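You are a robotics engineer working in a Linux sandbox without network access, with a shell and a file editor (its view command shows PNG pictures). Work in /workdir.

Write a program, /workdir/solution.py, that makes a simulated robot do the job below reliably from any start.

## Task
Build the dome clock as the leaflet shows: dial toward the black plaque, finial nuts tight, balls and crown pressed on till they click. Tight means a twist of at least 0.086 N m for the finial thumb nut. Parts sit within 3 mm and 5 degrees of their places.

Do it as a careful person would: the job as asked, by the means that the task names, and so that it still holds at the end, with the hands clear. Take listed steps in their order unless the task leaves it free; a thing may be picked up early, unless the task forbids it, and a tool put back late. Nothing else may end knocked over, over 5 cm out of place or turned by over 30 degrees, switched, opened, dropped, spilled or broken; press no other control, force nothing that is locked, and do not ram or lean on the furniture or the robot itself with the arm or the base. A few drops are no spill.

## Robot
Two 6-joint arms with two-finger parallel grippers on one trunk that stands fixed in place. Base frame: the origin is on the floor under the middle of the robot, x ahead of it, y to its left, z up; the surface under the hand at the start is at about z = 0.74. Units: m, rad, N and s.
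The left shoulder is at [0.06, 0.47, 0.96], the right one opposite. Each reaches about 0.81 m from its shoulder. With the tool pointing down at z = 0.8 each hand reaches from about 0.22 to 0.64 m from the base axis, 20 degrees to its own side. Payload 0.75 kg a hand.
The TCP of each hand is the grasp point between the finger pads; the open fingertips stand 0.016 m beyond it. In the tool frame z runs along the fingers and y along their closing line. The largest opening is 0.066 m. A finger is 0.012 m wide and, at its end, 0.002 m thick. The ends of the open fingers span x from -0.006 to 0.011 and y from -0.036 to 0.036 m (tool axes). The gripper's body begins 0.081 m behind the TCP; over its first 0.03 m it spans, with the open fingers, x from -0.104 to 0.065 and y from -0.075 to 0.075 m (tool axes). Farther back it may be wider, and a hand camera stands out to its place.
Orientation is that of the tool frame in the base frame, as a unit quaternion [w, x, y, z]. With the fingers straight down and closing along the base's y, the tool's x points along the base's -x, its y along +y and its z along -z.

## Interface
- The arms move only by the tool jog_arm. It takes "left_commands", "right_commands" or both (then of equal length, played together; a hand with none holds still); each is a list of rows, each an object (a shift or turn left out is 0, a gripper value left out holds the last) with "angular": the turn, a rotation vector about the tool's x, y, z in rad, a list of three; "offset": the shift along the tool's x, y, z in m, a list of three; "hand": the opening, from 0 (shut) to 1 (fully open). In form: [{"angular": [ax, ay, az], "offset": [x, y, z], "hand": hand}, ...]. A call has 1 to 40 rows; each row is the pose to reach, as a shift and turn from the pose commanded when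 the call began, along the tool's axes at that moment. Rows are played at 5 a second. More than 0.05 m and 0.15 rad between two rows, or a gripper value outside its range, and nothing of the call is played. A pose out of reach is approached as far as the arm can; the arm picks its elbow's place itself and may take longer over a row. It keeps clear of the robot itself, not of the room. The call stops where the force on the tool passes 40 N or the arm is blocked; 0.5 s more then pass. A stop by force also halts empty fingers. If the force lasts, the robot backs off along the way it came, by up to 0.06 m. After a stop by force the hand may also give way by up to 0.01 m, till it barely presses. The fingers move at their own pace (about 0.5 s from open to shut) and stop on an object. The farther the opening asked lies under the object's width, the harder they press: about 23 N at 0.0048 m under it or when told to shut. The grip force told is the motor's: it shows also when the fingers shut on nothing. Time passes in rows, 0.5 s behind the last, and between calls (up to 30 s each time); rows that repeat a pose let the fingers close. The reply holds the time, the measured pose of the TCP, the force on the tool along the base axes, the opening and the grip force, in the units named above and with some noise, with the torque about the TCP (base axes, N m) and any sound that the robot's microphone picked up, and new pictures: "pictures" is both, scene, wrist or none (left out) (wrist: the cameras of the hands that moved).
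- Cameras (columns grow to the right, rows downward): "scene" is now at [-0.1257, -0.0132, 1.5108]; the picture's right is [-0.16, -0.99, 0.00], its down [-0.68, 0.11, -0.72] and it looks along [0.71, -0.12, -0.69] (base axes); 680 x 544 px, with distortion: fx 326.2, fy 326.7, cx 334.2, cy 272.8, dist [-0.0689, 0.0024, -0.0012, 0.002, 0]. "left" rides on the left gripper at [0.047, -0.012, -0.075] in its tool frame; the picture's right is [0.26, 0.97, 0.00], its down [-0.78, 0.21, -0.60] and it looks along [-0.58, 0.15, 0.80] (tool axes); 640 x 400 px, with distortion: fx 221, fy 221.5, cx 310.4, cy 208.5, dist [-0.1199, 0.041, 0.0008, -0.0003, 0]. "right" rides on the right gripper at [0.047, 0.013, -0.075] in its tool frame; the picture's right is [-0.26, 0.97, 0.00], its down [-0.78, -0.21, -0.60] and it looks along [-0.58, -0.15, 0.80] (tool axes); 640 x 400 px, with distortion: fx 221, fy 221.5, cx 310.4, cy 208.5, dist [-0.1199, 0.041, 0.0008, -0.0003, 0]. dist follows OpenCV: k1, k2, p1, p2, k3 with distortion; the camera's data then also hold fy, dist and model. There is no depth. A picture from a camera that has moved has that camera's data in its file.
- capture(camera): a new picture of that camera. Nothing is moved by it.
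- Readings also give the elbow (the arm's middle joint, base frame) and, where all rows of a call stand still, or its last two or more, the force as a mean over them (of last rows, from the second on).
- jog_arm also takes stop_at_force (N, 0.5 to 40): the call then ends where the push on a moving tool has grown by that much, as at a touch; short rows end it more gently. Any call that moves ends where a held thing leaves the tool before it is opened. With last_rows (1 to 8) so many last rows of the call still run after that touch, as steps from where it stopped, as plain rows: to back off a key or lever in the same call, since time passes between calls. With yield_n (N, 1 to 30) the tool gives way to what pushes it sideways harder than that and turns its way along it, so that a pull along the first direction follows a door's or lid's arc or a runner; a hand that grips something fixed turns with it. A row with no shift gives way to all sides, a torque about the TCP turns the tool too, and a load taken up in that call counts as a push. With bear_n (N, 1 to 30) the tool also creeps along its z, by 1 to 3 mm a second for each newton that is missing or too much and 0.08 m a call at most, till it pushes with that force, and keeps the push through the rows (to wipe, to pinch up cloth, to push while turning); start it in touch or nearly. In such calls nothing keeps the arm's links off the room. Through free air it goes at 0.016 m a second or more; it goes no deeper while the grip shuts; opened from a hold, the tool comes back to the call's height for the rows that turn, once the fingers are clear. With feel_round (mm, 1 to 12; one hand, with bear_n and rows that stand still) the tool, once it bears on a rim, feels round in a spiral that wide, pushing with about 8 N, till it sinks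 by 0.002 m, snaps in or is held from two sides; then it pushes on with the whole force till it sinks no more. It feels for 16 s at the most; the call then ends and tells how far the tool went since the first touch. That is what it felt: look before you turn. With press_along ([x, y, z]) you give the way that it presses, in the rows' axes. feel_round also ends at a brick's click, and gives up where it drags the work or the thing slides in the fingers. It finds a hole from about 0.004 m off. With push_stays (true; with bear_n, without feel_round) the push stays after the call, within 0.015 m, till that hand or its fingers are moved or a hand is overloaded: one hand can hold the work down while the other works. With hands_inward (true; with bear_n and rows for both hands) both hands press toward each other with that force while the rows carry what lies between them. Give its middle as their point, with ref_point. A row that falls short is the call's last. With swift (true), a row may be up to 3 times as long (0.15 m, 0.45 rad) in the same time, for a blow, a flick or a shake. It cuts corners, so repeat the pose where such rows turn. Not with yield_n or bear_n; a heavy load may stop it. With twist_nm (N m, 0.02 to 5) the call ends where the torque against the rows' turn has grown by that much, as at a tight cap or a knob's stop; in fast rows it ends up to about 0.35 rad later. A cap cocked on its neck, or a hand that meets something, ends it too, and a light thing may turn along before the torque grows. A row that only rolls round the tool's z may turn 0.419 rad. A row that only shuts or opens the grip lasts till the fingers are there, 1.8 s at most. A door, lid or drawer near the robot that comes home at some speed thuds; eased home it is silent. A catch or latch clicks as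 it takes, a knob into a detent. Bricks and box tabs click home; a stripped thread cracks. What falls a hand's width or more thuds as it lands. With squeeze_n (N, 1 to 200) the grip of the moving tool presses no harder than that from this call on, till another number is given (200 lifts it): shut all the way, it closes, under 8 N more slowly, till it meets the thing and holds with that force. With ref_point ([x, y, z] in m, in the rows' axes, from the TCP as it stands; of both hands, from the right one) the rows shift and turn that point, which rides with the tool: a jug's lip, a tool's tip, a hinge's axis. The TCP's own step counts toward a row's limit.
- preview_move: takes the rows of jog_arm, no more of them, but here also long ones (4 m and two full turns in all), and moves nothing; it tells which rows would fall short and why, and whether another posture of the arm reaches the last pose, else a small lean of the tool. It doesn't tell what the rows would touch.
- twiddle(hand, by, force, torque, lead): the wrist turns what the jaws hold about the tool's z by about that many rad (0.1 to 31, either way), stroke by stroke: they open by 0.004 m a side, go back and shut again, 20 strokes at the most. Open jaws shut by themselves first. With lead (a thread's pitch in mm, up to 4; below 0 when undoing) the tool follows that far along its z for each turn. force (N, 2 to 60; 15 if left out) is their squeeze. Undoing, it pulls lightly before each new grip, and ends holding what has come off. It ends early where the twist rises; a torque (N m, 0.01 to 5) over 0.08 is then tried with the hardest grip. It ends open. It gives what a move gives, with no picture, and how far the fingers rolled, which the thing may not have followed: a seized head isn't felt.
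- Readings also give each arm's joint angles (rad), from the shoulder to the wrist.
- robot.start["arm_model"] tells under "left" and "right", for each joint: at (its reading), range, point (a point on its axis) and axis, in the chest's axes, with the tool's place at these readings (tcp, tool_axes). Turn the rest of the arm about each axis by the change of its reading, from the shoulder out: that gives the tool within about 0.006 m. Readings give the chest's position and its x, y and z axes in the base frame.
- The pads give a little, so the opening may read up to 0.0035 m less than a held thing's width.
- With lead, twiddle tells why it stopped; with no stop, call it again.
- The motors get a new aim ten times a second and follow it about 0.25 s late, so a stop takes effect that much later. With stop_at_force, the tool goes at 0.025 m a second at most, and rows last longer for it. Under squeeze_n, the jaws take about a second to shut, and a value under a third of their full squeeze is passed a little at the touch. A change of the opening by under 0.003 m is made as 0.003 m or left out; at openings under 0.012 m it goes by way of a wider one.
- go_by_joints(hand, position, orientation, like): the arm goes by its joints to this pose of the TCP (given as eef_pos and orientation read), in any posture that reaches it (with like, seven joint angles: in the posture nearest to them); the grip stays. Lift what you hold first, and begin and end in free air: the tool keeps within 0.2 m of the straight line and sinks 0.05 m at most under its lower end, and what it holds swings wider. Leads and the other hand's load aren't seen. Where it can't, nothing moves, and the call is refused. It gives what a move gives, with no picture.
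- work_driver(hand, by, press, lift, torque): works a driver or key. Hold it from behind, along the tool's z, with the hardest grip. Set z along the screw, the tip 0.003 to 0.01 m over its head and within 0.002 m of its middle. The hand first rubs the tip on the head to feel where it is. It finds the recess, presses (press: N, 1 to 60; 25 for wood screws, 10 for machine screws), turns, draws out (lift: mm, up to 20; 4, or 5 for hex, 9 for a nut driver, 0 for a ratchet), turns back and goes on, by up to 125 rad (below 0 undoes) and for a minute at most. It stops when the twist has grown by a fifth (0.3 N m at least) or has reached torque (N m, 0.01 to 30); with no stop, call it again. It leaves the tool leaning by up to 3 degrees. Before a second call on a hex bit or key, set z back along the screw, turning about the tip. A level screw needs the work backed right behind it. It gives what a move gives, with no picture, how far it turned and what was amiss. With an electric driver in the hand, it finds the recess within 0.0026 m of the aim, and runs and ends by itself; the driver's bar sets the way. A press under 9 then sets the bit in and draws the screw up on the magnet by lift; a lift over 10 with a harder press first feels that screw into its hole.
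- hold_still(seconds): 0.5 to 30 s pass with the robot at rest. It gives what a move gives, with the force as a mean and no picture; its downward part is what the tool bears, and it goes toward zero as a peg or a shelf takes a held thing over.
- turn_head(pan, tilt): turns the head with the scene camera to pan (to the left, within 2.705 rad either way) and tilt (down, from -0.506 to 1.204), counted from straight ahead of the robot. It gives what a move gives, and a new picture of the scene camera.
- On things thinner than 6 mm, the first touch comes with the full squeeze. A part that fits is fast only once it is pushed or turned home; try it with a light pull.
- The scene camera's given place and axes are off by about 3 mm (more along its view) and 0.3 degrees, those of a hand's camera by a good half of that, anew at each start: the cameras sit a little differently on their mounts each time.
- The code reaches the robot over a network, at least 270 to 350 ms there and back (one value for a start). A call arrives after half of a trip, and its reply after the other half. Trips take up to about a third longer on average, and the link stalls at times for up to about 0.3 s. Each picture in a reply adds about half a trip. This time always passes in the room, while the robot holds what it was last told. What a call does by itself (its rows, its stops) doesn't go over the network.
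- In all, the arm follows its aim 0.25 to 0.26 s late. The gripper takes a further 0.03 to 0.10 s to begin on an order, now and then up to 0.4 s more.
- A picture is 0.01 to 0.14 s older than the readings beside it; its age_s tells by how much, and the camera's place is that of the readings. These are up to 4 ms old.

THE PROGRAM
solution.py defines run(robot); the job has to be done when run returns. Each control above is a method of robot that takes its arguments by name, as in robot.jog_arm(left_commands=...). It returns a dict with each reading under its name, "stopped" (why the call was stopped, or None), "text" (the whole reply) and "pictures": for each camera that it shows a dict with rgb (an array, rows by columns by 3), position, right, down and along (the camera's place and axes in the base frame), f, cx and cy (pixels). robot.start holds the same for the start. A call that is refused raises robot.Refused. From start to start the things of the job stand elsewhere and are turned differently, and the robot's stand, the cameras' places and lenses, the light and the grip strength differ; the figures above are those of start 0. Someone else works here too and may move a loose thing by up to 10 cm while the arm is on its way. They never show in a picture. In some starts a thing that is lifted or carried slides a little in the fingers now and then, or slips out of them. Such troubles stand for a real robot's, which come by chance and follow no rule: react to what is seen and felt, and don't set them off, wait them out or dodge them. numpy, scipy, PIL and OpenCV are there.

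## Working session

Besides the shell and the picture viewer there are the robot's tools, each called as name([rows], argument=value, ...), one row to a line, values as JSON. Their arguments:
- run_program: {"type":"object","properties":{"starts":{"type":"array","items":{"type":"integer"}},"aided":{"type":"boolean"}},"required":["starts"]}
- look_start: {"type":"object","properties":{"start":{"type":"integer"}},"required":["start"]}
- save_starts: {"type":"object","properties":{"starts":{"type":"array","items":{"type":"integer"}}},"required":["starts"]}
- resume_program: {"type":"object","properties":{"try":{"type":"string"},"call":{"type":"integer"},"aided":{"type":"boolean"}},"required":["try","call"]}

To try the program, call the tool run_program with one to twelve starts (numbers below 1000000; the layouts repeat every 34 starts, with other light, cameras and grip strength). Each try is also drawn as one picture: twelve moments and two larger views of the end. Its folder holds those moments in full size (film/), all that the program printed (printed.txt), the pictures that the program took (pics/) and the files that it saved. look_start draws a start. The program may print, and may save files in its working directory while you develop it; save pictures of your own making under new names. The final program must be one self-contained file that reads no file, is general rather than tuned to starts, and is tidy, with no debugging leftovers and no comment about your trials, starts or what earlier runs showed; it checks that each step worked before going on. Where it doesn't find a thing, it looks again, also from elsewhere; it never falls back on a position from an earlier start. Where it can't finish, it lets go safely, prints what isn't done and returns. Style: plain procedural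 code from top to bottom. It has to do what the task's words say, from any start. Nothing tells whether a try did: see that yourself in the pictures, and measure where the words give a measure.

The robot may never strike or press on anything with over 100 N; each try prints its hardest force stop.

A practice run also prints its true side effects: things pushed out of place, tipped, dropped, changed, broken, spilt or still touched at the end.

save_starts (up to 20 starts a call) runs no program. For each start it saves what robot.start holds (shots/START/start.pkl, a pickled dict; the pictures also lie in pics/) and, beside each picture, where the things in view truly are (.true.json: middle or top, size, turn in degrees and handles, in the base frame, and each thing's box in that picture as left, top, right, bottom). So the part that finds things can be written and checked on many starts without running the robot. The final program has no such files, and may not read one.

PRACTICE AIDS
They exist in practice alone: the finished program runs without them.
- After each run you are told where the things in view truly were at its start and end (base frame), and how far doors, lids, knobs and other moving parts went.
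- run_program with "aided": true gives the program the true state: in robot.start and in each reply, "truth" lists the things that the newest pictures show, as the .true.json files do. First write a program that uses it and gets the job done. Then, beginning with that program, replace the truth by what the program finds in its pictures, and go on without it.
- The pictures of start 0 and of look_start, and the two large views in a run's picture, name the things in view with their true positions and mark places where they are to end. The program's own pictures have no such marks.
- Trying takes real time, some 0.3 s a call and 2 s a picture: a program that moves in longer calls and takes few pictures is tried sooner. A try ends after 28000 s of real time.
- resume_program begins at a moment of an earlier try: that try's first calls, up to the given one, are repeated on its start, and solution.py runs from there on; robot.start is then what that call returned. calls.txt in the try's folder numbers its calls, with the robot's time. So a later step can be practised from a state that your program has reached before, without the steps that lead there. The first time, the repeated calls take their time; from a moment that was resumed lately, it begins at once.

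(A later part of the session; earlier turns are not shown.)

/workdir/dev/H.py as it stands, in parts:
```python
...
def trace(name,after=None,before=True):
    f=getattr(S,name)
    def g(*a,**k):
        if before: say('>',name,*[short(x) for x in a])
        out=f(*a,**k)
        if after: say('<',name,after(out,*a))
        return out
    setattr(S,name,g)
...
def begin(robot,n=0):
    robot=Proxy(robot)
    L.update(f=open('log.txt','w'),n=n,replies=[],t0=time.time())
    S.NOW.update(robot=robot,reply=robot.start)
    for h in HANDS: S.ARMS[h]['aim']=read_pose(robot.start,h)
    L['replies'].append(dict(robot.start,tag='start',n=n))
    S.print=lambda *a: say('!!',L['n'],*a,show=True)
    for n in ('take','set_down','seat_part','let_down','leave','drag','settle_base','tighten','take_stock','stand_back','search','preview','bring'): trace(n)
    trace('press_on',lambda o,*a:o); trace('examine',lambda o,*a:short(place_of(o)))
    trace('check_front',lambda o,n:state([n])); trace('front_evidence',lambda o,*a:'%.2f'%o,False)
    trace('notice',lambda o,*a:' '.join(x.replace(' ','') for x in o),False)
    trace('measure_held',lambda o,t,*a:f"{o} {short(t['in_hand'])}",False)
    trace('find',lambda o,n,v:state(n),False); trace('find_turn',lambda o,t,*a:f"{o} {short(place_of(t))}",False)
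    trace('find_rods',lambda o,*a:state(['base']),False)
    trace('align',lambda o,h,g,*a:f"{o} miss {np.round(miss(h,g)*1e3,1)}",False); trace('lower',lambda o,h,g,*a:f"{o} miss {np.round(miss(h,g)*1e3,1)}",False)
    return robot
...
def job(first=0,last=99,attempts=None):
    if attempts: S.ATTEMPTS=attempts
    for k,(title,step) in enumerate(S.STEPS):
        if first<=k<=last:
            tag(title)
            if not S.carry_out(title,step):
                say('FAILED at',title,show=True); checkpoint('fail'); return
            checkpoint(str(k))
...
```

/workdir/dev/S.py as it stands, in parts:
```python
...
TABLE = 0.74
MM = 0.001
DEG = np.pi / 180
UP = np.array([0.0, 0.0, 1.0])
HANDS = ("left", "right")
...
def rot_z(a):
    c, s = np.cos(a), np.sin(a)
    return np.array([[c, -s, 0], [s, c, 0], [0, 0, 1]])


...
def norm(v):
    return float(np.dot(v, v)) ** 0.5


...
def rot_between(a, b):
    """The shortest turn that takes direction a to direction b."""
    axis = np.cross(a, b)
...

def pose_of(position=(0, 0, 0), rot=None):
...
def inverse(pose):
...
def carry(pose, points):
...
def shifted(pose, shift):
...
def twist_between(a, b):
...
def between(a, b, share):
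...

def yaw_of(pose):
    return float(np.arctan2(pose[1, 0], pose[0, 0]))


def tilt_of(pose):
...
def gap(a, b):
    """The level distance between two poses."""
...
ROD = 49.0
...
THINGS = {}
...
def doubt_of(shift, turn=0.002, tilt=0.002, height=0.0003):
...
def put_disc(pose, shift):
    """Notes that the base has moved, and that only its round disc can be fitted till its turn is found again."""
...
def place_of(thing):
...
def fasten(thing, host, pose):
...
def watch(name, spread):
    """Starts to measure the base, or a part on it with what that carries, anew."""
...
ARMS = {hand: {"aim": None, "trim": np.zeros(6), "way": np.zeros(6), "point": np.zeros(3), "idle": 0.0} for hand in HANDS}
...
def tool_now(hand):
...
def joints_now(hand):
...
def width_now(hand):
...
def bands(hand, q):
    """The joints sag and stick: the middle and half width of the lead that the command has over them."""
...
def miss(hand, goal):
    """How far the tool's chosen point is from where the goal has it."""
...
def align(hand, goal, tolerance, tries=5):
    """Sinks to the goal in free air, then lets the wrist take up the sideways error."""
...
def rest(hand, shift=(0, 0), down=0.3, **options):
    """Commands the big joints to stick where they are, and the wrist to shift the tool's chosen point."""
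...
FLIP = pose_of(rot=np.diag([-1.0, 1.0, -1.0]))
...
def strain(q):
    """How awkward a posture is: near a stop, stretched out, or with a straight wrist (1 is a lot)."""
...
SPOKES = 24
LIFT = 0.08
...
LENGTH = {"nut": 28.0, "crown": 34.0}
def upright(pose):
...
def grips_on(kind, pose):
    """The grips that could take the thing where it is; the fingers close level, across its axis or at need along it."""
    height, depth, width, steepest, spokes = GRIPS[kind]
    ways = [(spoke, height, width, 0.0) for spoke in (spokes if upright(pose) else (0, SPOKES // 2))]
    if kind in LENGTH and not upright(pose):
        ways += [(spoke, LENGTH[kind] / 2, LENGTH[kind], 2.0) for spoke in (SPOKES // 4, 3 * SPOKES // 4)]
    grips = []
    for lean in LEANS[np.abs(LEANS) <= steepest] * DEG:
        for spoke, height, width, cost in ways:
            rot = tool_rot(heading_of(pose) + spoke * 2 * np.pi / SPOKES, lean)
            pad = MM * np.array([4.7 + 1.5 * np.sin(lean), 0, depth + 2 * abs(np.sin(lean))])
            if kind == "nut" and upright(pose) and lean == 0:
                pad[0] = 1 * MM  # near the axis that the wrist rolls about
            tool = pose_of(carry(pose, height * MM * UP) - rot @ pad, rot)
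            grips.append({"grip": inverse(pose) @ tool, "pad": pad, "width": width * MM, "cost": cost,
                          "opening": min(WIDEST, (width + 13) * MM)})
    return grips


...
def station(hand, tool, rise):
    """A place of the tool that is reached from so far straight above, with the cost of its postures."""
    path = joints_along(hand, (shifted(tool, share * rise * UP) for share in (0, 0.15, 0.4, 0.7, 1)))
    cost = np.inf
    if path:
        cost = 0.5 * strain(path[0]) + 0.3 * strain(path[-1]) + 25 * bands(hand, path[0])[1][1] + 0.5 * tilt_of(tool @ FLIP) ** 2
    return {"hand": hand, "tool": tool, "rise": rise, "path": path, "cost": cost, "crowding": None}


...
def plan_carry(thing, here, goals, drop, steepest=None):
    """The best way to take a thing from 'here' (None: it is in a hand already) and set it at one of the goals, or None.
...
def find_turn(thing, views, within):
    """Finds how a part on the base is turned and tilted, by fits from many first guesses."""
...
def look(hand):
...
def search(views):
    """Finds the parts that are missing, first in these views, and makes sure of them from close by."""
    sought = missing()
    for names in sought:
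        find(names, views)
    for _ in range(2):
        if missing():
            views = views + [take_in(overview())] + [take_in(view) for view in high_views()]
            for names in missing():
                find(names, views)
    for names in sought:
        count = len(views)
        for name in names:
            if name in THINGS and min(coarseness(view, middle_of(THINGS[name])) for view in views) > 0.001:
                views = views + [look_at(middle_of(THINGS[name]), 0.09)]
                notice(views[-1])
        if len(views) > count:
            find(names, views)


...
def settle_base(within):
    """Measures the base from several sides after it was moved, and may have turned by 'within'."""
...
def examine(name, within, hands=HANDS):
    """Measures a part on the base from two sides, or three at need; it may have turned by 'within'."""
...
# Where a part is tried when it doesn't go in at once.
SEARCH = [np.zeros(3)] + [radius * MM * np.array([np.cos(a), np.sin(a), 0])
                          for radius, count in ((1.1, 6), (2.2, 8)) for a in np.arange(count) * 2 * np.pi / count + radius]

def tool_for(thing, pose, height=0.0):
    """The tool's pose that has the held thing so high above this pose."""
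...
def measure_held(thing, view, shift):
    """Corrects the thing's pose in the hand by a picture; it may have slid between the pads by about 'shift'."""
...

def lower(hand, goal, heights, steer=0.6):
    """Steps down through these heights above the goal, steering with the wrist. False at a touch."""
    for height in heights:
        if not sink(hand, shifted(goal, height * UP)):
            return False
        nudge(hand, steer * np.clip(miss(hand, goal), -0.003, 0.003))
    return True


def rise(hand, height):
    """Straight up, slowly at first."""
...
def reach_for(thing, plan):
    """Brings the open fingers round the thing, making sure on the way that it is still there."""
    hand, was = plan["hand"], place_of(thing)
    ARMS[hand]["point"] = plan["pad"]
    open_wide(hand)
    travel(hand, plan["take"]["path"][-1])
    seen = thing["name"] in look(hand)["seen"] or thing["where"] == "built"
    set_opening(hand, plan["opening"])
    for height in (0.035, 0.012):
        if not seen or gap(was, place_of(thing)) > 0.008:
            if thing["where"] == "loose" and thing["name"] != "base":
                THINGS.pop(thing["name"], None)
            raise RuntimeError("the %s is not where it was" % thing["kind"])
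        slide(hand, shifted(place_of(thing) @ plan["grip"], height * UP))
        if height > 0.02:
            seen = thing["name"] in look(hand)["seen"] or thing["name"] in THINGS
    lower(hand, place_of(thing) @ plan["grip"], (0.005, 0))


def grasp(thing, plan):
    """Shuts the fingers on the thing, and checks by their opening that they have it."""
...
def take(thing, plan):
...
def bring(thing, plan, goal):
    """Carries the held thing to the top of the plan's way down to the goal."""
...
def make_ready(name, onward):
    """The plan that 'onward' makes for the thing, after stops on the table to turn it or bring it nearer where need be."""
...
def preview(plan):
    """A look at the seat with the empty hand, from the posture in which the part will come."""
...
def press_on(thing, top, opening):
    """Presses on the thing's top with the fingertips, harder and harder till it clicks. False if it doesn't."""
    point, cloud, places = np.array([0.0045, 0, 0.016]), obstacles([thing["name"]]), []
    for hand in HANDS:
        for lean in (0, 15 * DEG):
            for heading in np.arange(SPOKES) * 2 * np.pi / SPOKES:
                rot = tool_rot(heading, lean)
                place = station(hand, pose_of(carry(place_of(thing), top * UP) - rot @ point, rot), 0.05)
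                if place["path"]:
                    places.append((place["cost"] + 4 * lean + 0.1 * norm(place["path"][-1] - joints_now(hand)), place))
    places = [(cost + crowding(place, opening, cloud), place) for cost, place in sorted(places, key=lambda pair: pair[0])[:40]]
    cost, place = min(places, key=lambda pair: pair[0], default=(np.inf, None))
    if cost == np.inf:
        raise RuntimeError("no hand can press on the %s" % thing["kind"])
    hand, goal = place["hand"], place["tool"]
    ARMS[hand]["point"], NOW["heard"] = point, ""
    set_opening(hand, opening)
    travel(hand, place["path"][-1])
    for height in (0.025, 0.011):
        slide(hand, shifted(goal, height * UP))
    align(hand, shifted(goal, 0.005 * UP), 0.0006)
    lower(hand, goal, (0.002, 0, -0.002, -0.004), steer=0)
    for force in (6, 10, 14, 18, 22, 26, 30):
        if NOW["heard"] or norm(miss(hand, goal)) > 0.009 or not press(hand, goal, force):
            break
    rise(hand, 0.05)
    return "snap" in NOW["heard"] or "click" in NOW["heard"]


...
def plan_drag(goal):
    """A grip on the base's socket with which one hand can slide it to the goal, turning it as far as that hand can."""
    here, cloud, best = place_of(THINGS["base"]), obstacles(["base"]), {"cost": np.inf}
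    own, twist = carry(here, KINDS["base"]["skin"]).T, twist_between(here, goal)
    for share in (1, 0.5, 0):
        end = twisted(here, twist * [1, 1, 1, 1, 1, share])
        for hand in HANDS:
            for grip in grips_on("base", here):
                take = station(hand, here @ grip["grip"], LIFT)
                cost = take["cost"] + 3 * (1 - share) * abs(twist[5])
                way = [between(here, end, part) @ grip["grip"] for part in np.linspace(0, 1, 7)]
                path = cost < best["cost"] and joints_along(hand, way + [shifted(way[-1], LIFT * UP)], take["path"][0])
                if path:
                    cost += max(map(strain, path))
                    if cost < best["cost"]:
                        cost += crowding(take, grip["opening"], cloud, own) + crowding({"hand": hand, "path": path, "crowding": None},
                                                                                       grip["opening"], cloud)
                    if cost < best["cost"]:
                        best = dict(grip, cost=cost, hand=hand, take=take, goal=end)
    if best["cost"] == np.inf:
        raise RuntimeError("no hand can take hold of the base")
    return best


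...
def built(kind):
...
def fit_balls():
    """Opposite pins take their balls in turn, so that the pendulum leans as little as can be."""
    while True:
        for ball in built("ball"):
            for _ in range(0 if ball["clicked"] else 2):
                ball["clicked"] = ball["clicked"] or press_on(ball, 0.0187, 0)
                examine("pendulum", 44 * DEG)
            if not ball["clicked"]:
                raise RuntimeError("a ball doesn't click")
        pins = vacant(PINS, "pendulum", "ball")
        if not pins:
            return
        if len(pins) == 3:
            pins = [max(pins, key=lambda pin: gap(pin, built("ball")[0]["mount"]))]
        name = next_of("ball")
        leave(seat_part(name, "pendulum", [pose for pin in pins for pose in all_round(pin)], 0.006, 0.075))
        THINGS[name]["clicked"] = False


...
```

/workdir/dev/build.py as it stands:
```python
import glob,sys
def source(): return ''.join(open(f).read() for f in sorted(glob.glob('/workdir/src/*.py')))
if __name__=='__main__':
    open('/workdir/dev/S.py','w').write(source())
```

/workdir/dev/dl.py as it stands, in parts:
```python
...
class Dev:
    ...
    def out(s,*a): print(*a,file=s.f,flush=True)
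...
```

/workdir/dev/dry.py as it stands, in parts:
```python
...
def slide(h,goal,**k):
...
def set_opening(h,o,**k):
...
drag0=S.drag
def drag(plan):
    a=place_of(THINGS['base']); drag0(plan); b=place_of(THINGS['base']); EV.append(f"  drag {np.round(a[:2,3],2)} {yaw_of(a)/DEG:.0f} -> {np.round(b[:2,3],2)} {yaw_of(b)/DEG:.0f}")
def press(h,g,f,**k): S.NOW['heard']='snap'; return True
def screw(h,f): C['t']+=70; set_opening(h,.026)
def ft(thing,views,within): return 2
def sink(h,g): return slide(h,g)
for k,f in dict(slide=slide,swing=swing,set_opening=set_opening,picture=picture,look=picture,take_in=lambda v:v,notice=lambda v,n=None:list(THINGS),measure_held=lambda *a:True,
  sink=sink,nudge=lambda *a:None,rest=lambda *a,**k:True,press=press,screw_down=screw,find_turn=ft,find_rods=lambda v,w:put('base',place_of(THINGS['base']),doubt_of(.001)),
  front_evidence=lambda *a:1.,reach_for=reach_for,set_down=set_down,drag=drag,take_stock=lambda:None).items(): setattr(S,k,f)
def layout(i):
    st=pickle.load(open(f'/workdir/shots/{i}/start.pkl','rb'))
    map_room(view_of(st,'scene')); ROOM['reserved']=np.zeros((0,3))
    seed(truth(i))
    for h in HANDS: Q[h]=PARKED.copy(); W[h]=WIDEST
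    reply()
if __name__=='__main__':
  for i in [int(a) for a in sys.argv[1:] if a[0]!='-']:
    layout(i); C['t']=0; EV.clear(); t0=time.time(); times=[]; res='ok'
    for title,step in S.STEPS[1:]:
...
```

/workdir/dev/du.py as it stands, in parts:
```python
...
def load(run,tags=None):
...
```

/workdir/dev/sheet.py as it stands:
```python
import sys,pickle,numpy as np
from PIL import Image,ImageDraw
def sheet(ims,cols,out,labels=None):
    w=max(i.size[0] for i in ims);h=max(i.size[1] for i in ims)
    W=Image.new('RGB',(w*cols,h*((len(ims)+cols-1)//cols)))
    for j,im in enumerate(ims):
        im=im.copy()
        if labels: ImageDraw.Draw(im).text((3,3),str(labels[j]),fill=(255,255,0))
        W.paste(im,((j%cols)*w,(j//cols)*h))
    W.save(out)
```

```bash
cd /workdir; cat > tmp/q1.py <<'EOF'
import sys; sys.path.insert(0,'/workdir/dev')
from du import *
O=sum([pickle.load(open(f,'rb')) for f in glob.glob('/workdir/runs/%s_*/out.pkl'%sys.argv[1])],[])
for mode in sorted({o[0] for o in O}):
    for lo,hi in ((0,1.2),(1.2,1.6),(1.6,3)):
        M=np.array([o[3] for o in O if o[0]==mode and lo<o[2][2]<=hi])
        if len(M): print(mode,lo,len(M),'lat rms',np.round(np.sqrt((M[...,:2]**2).sum(2).mean(0)),2),'max last %.1f'%np.linalg.norm(M[:,-1,:2],axis=1).max(),'z mean',np.round(M[...,2].mean(0),1),'sd',np.round(M[...,2].std(0),1))
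EOF
python tmp/q1.py 031
```

```text
0 0 11 lat rms [1.29 0.9  0.84 0.97 1.29 1.53] max last 3.6 z mean [-0.6 -1.1 -0.2  3.9  2.6  1.5] sd [2.1 2.4 1.1 2.3 2.4 2.1]
0 1.2 8 lat rms [1.48 1.14 1.05 0.95 1.35 1.85] max last 3.4 z mean [-0.5 -1.4  0.3  2.7  0.6  0.3] sd [0.8 1.1 0.8 1.2 0.9 1.2]
0 1.6 17 lat rms [1.2  0.95 1.37 0.73 0.93 1.09] max last 1.9 z mean [-0.5 -0.5 -0.   1.3  0.2 -0. ] sd [0.7 0.6 0.8 1.  0.9 0.9]
1 0 14 lat rms [1.41 1.15 0.75 1.09] max last 2.3 z mean [-0.1 -0.5 -0.6 -0.4] sd [1.3 2.1 1.9 1.8]
1 1.2 9 lat rms [0.97 0.96 0.68 1.39] max last 2.8 z mean [-0.5 -0.4 -0.3 -0.3] sd [0.6 0.8 0.5 0.8]
1 1.6 13 lat rms [1.19 0.98 0.56 0.87] max last 2.1 z mean [-0.5 -0.7  0.3  0.1] sd [0.7 1.  0.9 0.7]
2 0 11 lat rms [1.16 0.94 1.   0.84 1.09] max last 2.8 z mean [-0.4 -0.9 -0.   0.1  0.7] sd [2.  1.7 0.9 1.1 1. ]
2 1.2 15 lat rms [1.32 1.3  1.02 1.16 0.99] max last 2.1 z mean [-0.4 -0.8 -0.1 -0.4  0.1] sd [0.7 0.7 0.8 0.8 1.1]
2 1.6 10 lat rms [0.96 1.16 0.89 1.11 1.36] max last 2.3 z mean [-0.5 -0.4 -0.3 -0.4  0.2] sd [0.8 0.7 0.6 0.5 0.9]
3 0 10 lat rms [1.1  0.84 0.95 0.81 0.75 0.66] max last 1.2 z mean [-0.4 -0.8  0.6  0.4  0.7  0.4] sd [1.7 1.1 1.9 1.6 2.  1.8]
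3 1.2 16 lat rms [1.19 1.18 0.88 0.94 0.9  0.82] max last 1.9 z mean [-0.2 -0.6  0.1 -0.1  0.1  0.1] sd [0.8 1.2 1.1 0.8 1.  1.1]
3 1.6 10 lat rms [1.19 1.2  1.26 1.2  0.91 0.85] max last 1.3 z mean [-0.5 -0.2 -0.3 -0.1 -0.3 -0.3] sd [0.6 1.1 0.6 0.7 0.9 0.7]
```

```bash
cd /workdir; cat > dev/ed.py <<'EOF'
def sub(p,a,b,n=1):
    p='/workdir/src/'+p+'.py'; s=open(p).read(); assert s.count(a)>=1,(p,a); open(p,'w').write(s.replace(a,b) if n==0 else s.replace(a,b,n))
def redef(p,name,text):
    """replaces a top-level function by the text ('' removes it)"""
    import re
    p='/workdir/src/'+p+'.py'; s=open(p).read(); a=s.index('def '+name+'(')
    m=re.search(r'\n\n\n(?=\S)|\Z',s[a:]); b=a+m.start()
    text=text.strip('\n')
    s=s[:a]+text+s[b:]+('\n' if b==len(s) else '') if text else s[:a]+s[b+3:]
    open(p,'w').write(s)
EOF
python - <<'EOF'
import sys; sys.path.insert(0,'/workdir/dev')
from ed import *
redef('f_motion','align','')
sub('k_handling','''SEARCH = [np.zeros(3)] + [radius''','''SEARCH = [np.zeros(3)] * 3 + [radius''')
sub('k_handling','''((1.1, 6), (2.2, 8))''','''((1.4, 5), (2.5, 7))''')
sub('k_handling','''def lower(hand, goal, heights, steer=0.6):''','''def lower(hand, goal, heights, steer=0.55):''')
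redef('k_handling','let_down','''
def let_down(hand, goal, entry, short):
    """Lets the held thing down till the tool is at the goal, or 'short' of it; it meets its mate 'entry' above the goal.

    Tells whether it got there.
    """
    def height():
        return -miss(hand, goal)[2]

    lower(hand, goal, entry + np.array([0.014, 0.009, 0.004]))
    near = np.arange(entry - 0.001, max(entry - 0.010, short + 0.002), -0.004)
    lower(hand, goal, [*near, *np.arange(entry - 0.022, short + 0.006, -0.015), short + 0.001], steer=0)
    for _ in range(30):
        before = height()
        if before < short - 0.003 or not press(hand, goal, 7) or before - height() < 0.001:
            break
    return height() < short + min(0.003, 0.3 * entry)
''')
redef('k_handling','seat_part','''
def seat_part(name, host, mounts, entry, drop, short=0.0):
    """Fetches a part and lets it down onto its host, at the handiest of these poses in the host's frame.

    The fingers still hold it then, but it counts as built. Tells the plan that was followed.
    """
    def onward(pose):
        return plan_carry(THINGS[name], pose, levelled(place_of(THINGS[host]) @ np.array(mounts)), drop)

    watch("base", doubt_of(0.001, 0.015))
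    plan = make_ready(name, onward)
    thing, hand = THINGS[name], plan["hand"]
    mount = min(mounts, key=lambda mount: norm(twist_between(place_of(THINGS[host]) @ mount, plan["goal"])))
    if thing["where"] not in HANDS:
        preview(plan)
        take(thing, plan)

    def seat():
        return levelled(place_of(THINGS[host]) @ mount)

    bring(thing, plan, seat())
    for height in np.linspace(drop, entry + 0.022, 2 + int((drop - entry) / 0.06))[1:]:
        measure_held(thing, look(hand), 0.0007)
        slide(hand, tool_for(thing, seat(), height))
    for attempt, offset in enumerate(SEARCH):
        view = look(hand)
        measure_held(thing, view, 0.0007)
        if attempt and host == "pendulum":
            find_turn(watch(host, doubt_of(0.001)), [view], 20 * DEG)
            slide(hand, tool_for(thing, seat(), entry + 0.02))
        rocked = (levelled(place_of(THINGS[host])) @ mount)[2, 3] - seat()[2, 3]
        if let_down(hand, shifted(tool_for(thing, seat()), offset), entry, short + rocked):
            fasten(thing, host, place_of(THINGS[host]) @ mount)
            return plan
        for height in (0.035, 0.026):
            slide(hand, shifted(tool_for(thing, seat(), entry + height), offset), pace=0.01)
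    raise RuntimeError("the %s doesn't go on" % thing["kind"])
''')
sub('k_handling','''levelled(place_of(THINGS[host]) @ np.array(mounts))''','''[levelled(place_of(THINGS[host]) @ mount) for mount in mounts]''')
sub('a_geometry','''def yaw_of(''','''def levelled(pose):
    return pose_of(pose[:3, 3], rot_between(pose[:3, 2], UP) @ pose[:3, :3])


def yaw_of(''')
sub('k_handling','''    for height in (0.025, 0.011):
        slide(hand, shifted(goal, height * UP))
    align(hand, shifted(goal, 0.005 * UP), 0.0006)
    lower(hand, goal, (0.002, 0, -0.002, -0.004), steer=0)
''','''    for height in (0.032, 0.018):
        slide(hand, shifted(goal, height * UP))
    lower(hand, goal, (0.013, 0.008, 0.003))
    lower(hand, goal, (0, -0.003), steer=0)
''')
sub('k_handling','''    for height in (0.035, 0.012):''','''    for height in (0.035, 0.018):''')
sub('k_handling','''    lower(hand, place_of(thing) @ plan["grip"], (0.005, 0))''','''    lower(hand, place_of(thing) @ plan["grip"], (0.011, 0.005, 0))''')
sub('l_steps','''            for _ in range(0 if ball["clicked"] else 2):
                ball["clicked"] = ball["clicked"] or press_on(ball, 0.0187, 0)
                examine("pendulum", 44 * DEG)
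''','''            for _ in range(2):
                if not ball["clicked"]:
                    ball["clicked"] = press_on(ball, 0.0187, 0)
                    examine("pendulum", 44 * DEG)
''')
# a bent elbow is steadier
sub('h_grips','''        cost = 0.5 * strain(path[0]) + 0.3 * strain(path[-1]) + 25 * bands(hand, path[0])[1][1] + 0.5 * tilt_of(tool @ FLIP) ** 2''',
'''        cost = 0.5 * strain(path[0]) + 0.3 * strain(path[-1]) + 0.5 * tilt_of(tool @ FLIP) ** 2
        cost += 0.4 * max(0.0, 1.6 - path[0][2])  # a stretched arm is unsteady''')
# the wide grip on the base
sub('h_grips','''    ways = [(spoke, height, width, 0.0) for spoke in (spokes if upright(pose) else (0, SPOKES // 2))]
    if kind in LENGTH and not upright(pose):
        ways += [(spoke, LENGTH[kind] / 2, LENGTH[kind], 2.0) for spoke in (SPOKES // 4, 3 * SPOKES // 4)]
''','''    across = (SPOKES // 4, 3 * SPOKES // 4)
    ways = [(spoke, (0, 0, height), width, 0.0) for spoke in (spokes if upright(pose) else (0, SPOKES // 2))]
    if kind in LENGTH and not upright(pose):
        ways += [(spoke, (0, 0, LENGTH[kind] / 2), LENGTH[kind], 2.0) for spoke in across]
    if kind == "base":
        ways += [(spoke, (side * (ROD + 2 - width / 2) / 2, 0, height), ROD + 2 + width / 2, 0.0)
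                 for spoke in across for side in (-1, 1)]
''')
sub('h_grips','''        for spoke, height, width, cost in ways:''','''        for spoke, pinch, width, cost in ways:''')
sub('h_grips','''carry(pose, height * MM * UP) - rot @ pad''','''carry(pose, MM * np.array(pinch)) - rot @ pad''')
sub('h_grips','''    """The grips that could take the thing where it is; the fingers close level, across its axis or at need along it."""''','''    """The grips that could take the thing where it is; the fingers close level, across its axis or at need along it.

    The base is taken by its socket, or by the socket and a rod together.
    """''')
sub('l_steps','''            for grip in grips_on("base", here):
                take''','''            for grip in filter(lambda grip: share == 0 or grip["width"] > 0.05, grips_on("base", here)):
                take''')
sub('l_steps','''    """A grip on the base's socket with which one hand can slide it to the goal, turning it as far as that hand can."""''','''    """A grip with which one hand can slide the base to the goal, turning it as far as it can; that takes the wide grip."""''')
redef('l_steps','drag','''
def drag(plan):
    base, hand = THINGS["base"], plan["hand"]
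    grasp(base, plan)
    start, grip = place_of(base), inverse(place_of(base)) @ tool_now(hand)
    count = 1 + int(max(gap(start, plan["goal"]) / 0.04, abs(twist_between(start, plan["goal"])[5]) / 0.35))
    for k in [*range(1, count + 1), count]:
        done = slide(hand, shifted(between(start, plan["goal"], k / count) @ grip, 0.001 * UP), pace=0.01)
        if not done or abs(width_now(hand) - plan["width"]) > 0.003:
            break
        pose = tool_now(hand) @ inverse(grip)
        put_disc(pose_of([*pose[:2, 3], TABLE], rot_z(yaw_of(pose))), 0.004 if k == count else 0.015)
    ARMS[hand]["trim"][:] = 0
    rest(hand)
    set_opening(hand, plan["opening"])
    rise(hand, LIFT)
    settle_base(40 * DEG)
''')
s=open('/workdir/dev/H.py').read()
s=s.replace("""    trace('align',lambda o,h,g,*a:f"{o} miss {np.round(miss(h,g)*1e3,1)}",False); trace(""","""    trace('let_down',lambda o,h,g,e,s:f"{o} miss {np.round(miss(h,g)*1e3,1)} short {s*1e3:.1f} q3 {joints_now(h)[2]:.2f}"); trace(""").replace("'seat_part','let_down',","'seat_part',")
open('/workdir/dev/H.py','w').write(s)
s=open('/workdir/dev/dry.py').read()
s=s.replace("sink=sink,","sink=sink,let_down=lambda h,g,e,s:slide(h,shifted(g,s*UP)),")
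open('/workdir/dev/dry.py','w').write(s)
EOF
cat > solution.py <<'EOF'
import sys; sys.path.insert(0,'/workdir/dev')
from H import *
@guarded
def run(robot):
    job(attempts=2)
EOF
timeout 500 python dev/dry.py -v 12 5 13 27 4
```

```text
12 ok sim 1349 cpu [2, 0, 5, 0, 1, 0, 8, 1, 5, 0, 0] downs 3 drags 1 maxc 2.7 [ 0.35 -0.01] 112
   take base l lean15 c0.2;   drag [0.39 0.03] 172 -> [ 0.35 -0.01] 112; take pendulum l lean15 c0.3; take ball 2 l lean15 c1.6; take ball 4 l lean15 c1.3; take ball 3 l lean30 c1.2; take ball 1 l lean15 c1.5; take pillar 2 l lean15 c0.2; take pillar 1 l lean30 c0.7; take platform l lean15 c0.8; take nut 2 r lean15 c0.5;   down [ 0.27 -0.14] tilt90; take nut 2 r lean40 c2.7; take nut 2 r lean0 c0.5; take nut 1 r lean15 c2.6;   down [ 0.45 -0.31] tilt90; take nut 1 r lean50 c2.4; take nut 1 l lean0 c0.5; take movement r lean15 c0.3; take crown l lean15 c2.4;   down [0.25 0.11] tilt90; take crown l lean40 c1.9; take dome r lean40 c0.7
5 FAIL the movement: no hand can bring the movement to its place sim 1158 cpu [3, 0, 4, 0, 1, 0, 4] downs 3 drags 1 maxc 3.3 [ 0.38 -0.01] -75
   take nut 1 r lean0 c0.1;   down [ 0.31 -0.15] tilt90; take base r lean15 c0.3;   drag [ 0.53 -0.1 ] -90 -> [ 0.38 -0.01] -75; take pendulum l lean40 c1.5; take ball 2 l lean30 c1.0; take ball 1 l lean15 c1.3; take ball 3 l lean0 c3.3; take ball 4 l lean30 c1.9; take pillar 2 l lean15 c0.2; take pillar 1 l lean30 c0.7; take platform l lean15 c1.0; take nut 1 r lean15 c0.5;   down [ 0.45 -0.17] tilt90; take nut 1 r lean50 c2.5; take nut 1 r lean0 c0.6; take nut 2 r lean0 c0.1;   down [ 0.45 -0.17] tilt90; take nut 2 r lean50 c2.5; take nut 2 l lean0 c0.6
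13 FAIL the crown: no hand can bring the crown to its place sim 1260 cpu [5, 1, 5, 0, 1, 0, 6, 1] downs 4 drags 1 maxc 3.1 [0.33 0.01] 71
   take ball 4 l lean15 c0.3;   down [0.29 0.17] tilt0; take nut 2 r lean0 c0.2;   down [ 0.26 -0.15] tilt90; take base l lean15 c0.3;   drag [0.54 0.09] 11 -> [0.33 0.01] 71; take pendulum l lean15 c0.2; take ball 4 l lean30 c0.8; take ball 2 l lean15 c1.1; take ball 3 l lean30 c1.0; take ball 1 l lean15 c1.6; take pillar 2 l lean15 c0.1; take pillar 1 l lean15 c0.3; take platform l lean0 c0.8; take nut 2 r lean15 c0.4;   down [ 0.26 -0.13] tilt90; take nut 2 r lean40 c3.1; take nut 2 r lean0 c0.4; take nut 1 r lean30 c0.6;   down [ 0.49 -0.44] tilt90; take nut 1 r lean50 c2.5; take nut 1 l lean0 c0.4; take movement r lean0 c0.7
27 FAIL the nuts: no hand can bring the nut to its place sim 619 cpu [2, 0, 4, 0, 1, 0] downs 0 drags 1 maxc 1.7 [ 0.32 -0.01] -63
   take base l lean15 c0.1;   drag [0.35 0.03] -18 -> [ 0.32 -0.01] -63; take pendulum l lean15 c0.3; take ball 4 l lean30 c1.0; take ball 2 l lean40 c1.7; take ball 1 l lean30 c1.1; take ball 3 l lean15 c1.4; take pillar 2 l lean15 c0.1; take pillar 1 l lean15 c0.5; take platform l lean15 c0.7
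4 FAIL the balls: no hand can bring the ball to its place sim 372 cpu [4, 0] downs 1 drags 1 maxc 1.1 [ 0.31 -0.01] 116
   take nut 2 r lean15 c0.2;   down [ 0.42 -0.24] tilt90; take base r lean15 c0.1;   drag [ 0.39 -0.09] 161 -> [ 0.31 -0.01] 116; take pendulum r lean30 c0.7; take ball 4 l lean30 c1.1; take ball 3 l lean15 c1.1
```

```bash
cd /workdir; ls; wc -l src/*.py dev/*.py; cat solution.py
```

```text
dev
pics
runs
shots
solution.py
src
start0
tmp
   186 src/a_geometry.py
    85 src/b_arm.py
    92 src/c_parts.py
   232 src/d_vision.py
   216 src/e_world.py
   194 src/f_motion.py
   144 src/g_planning.py
   175 src/h_grips.py
   191 src/i_finding.py
   168 src/j_looking.py
   242 src/k_handling.py
   330 src/l_steps.py
    57 src/m_run.py
   109 dev/H.py
  2312 dev/S.py
    34 dev/X.py
    21 dev/aims.py
     4 dev/build.py
    16 dev/cam.py
    45 dev/dl.py
    64 dev/dry.py
    77 dev/du.py
    10 dev/ed.py
    27 dev/kin.py
    13 dev/lg.py
    75 dev/modelfit.py
    57 dev/models.py
    77 dev/sfm.py
    10 dev/sheet.py
    13 dev/v.py
  5276 total
import sys; sys.path.insert(0,'/workdir/dev')
from H import *
@guarded
def run(robot):
    job(attempts=2)
```

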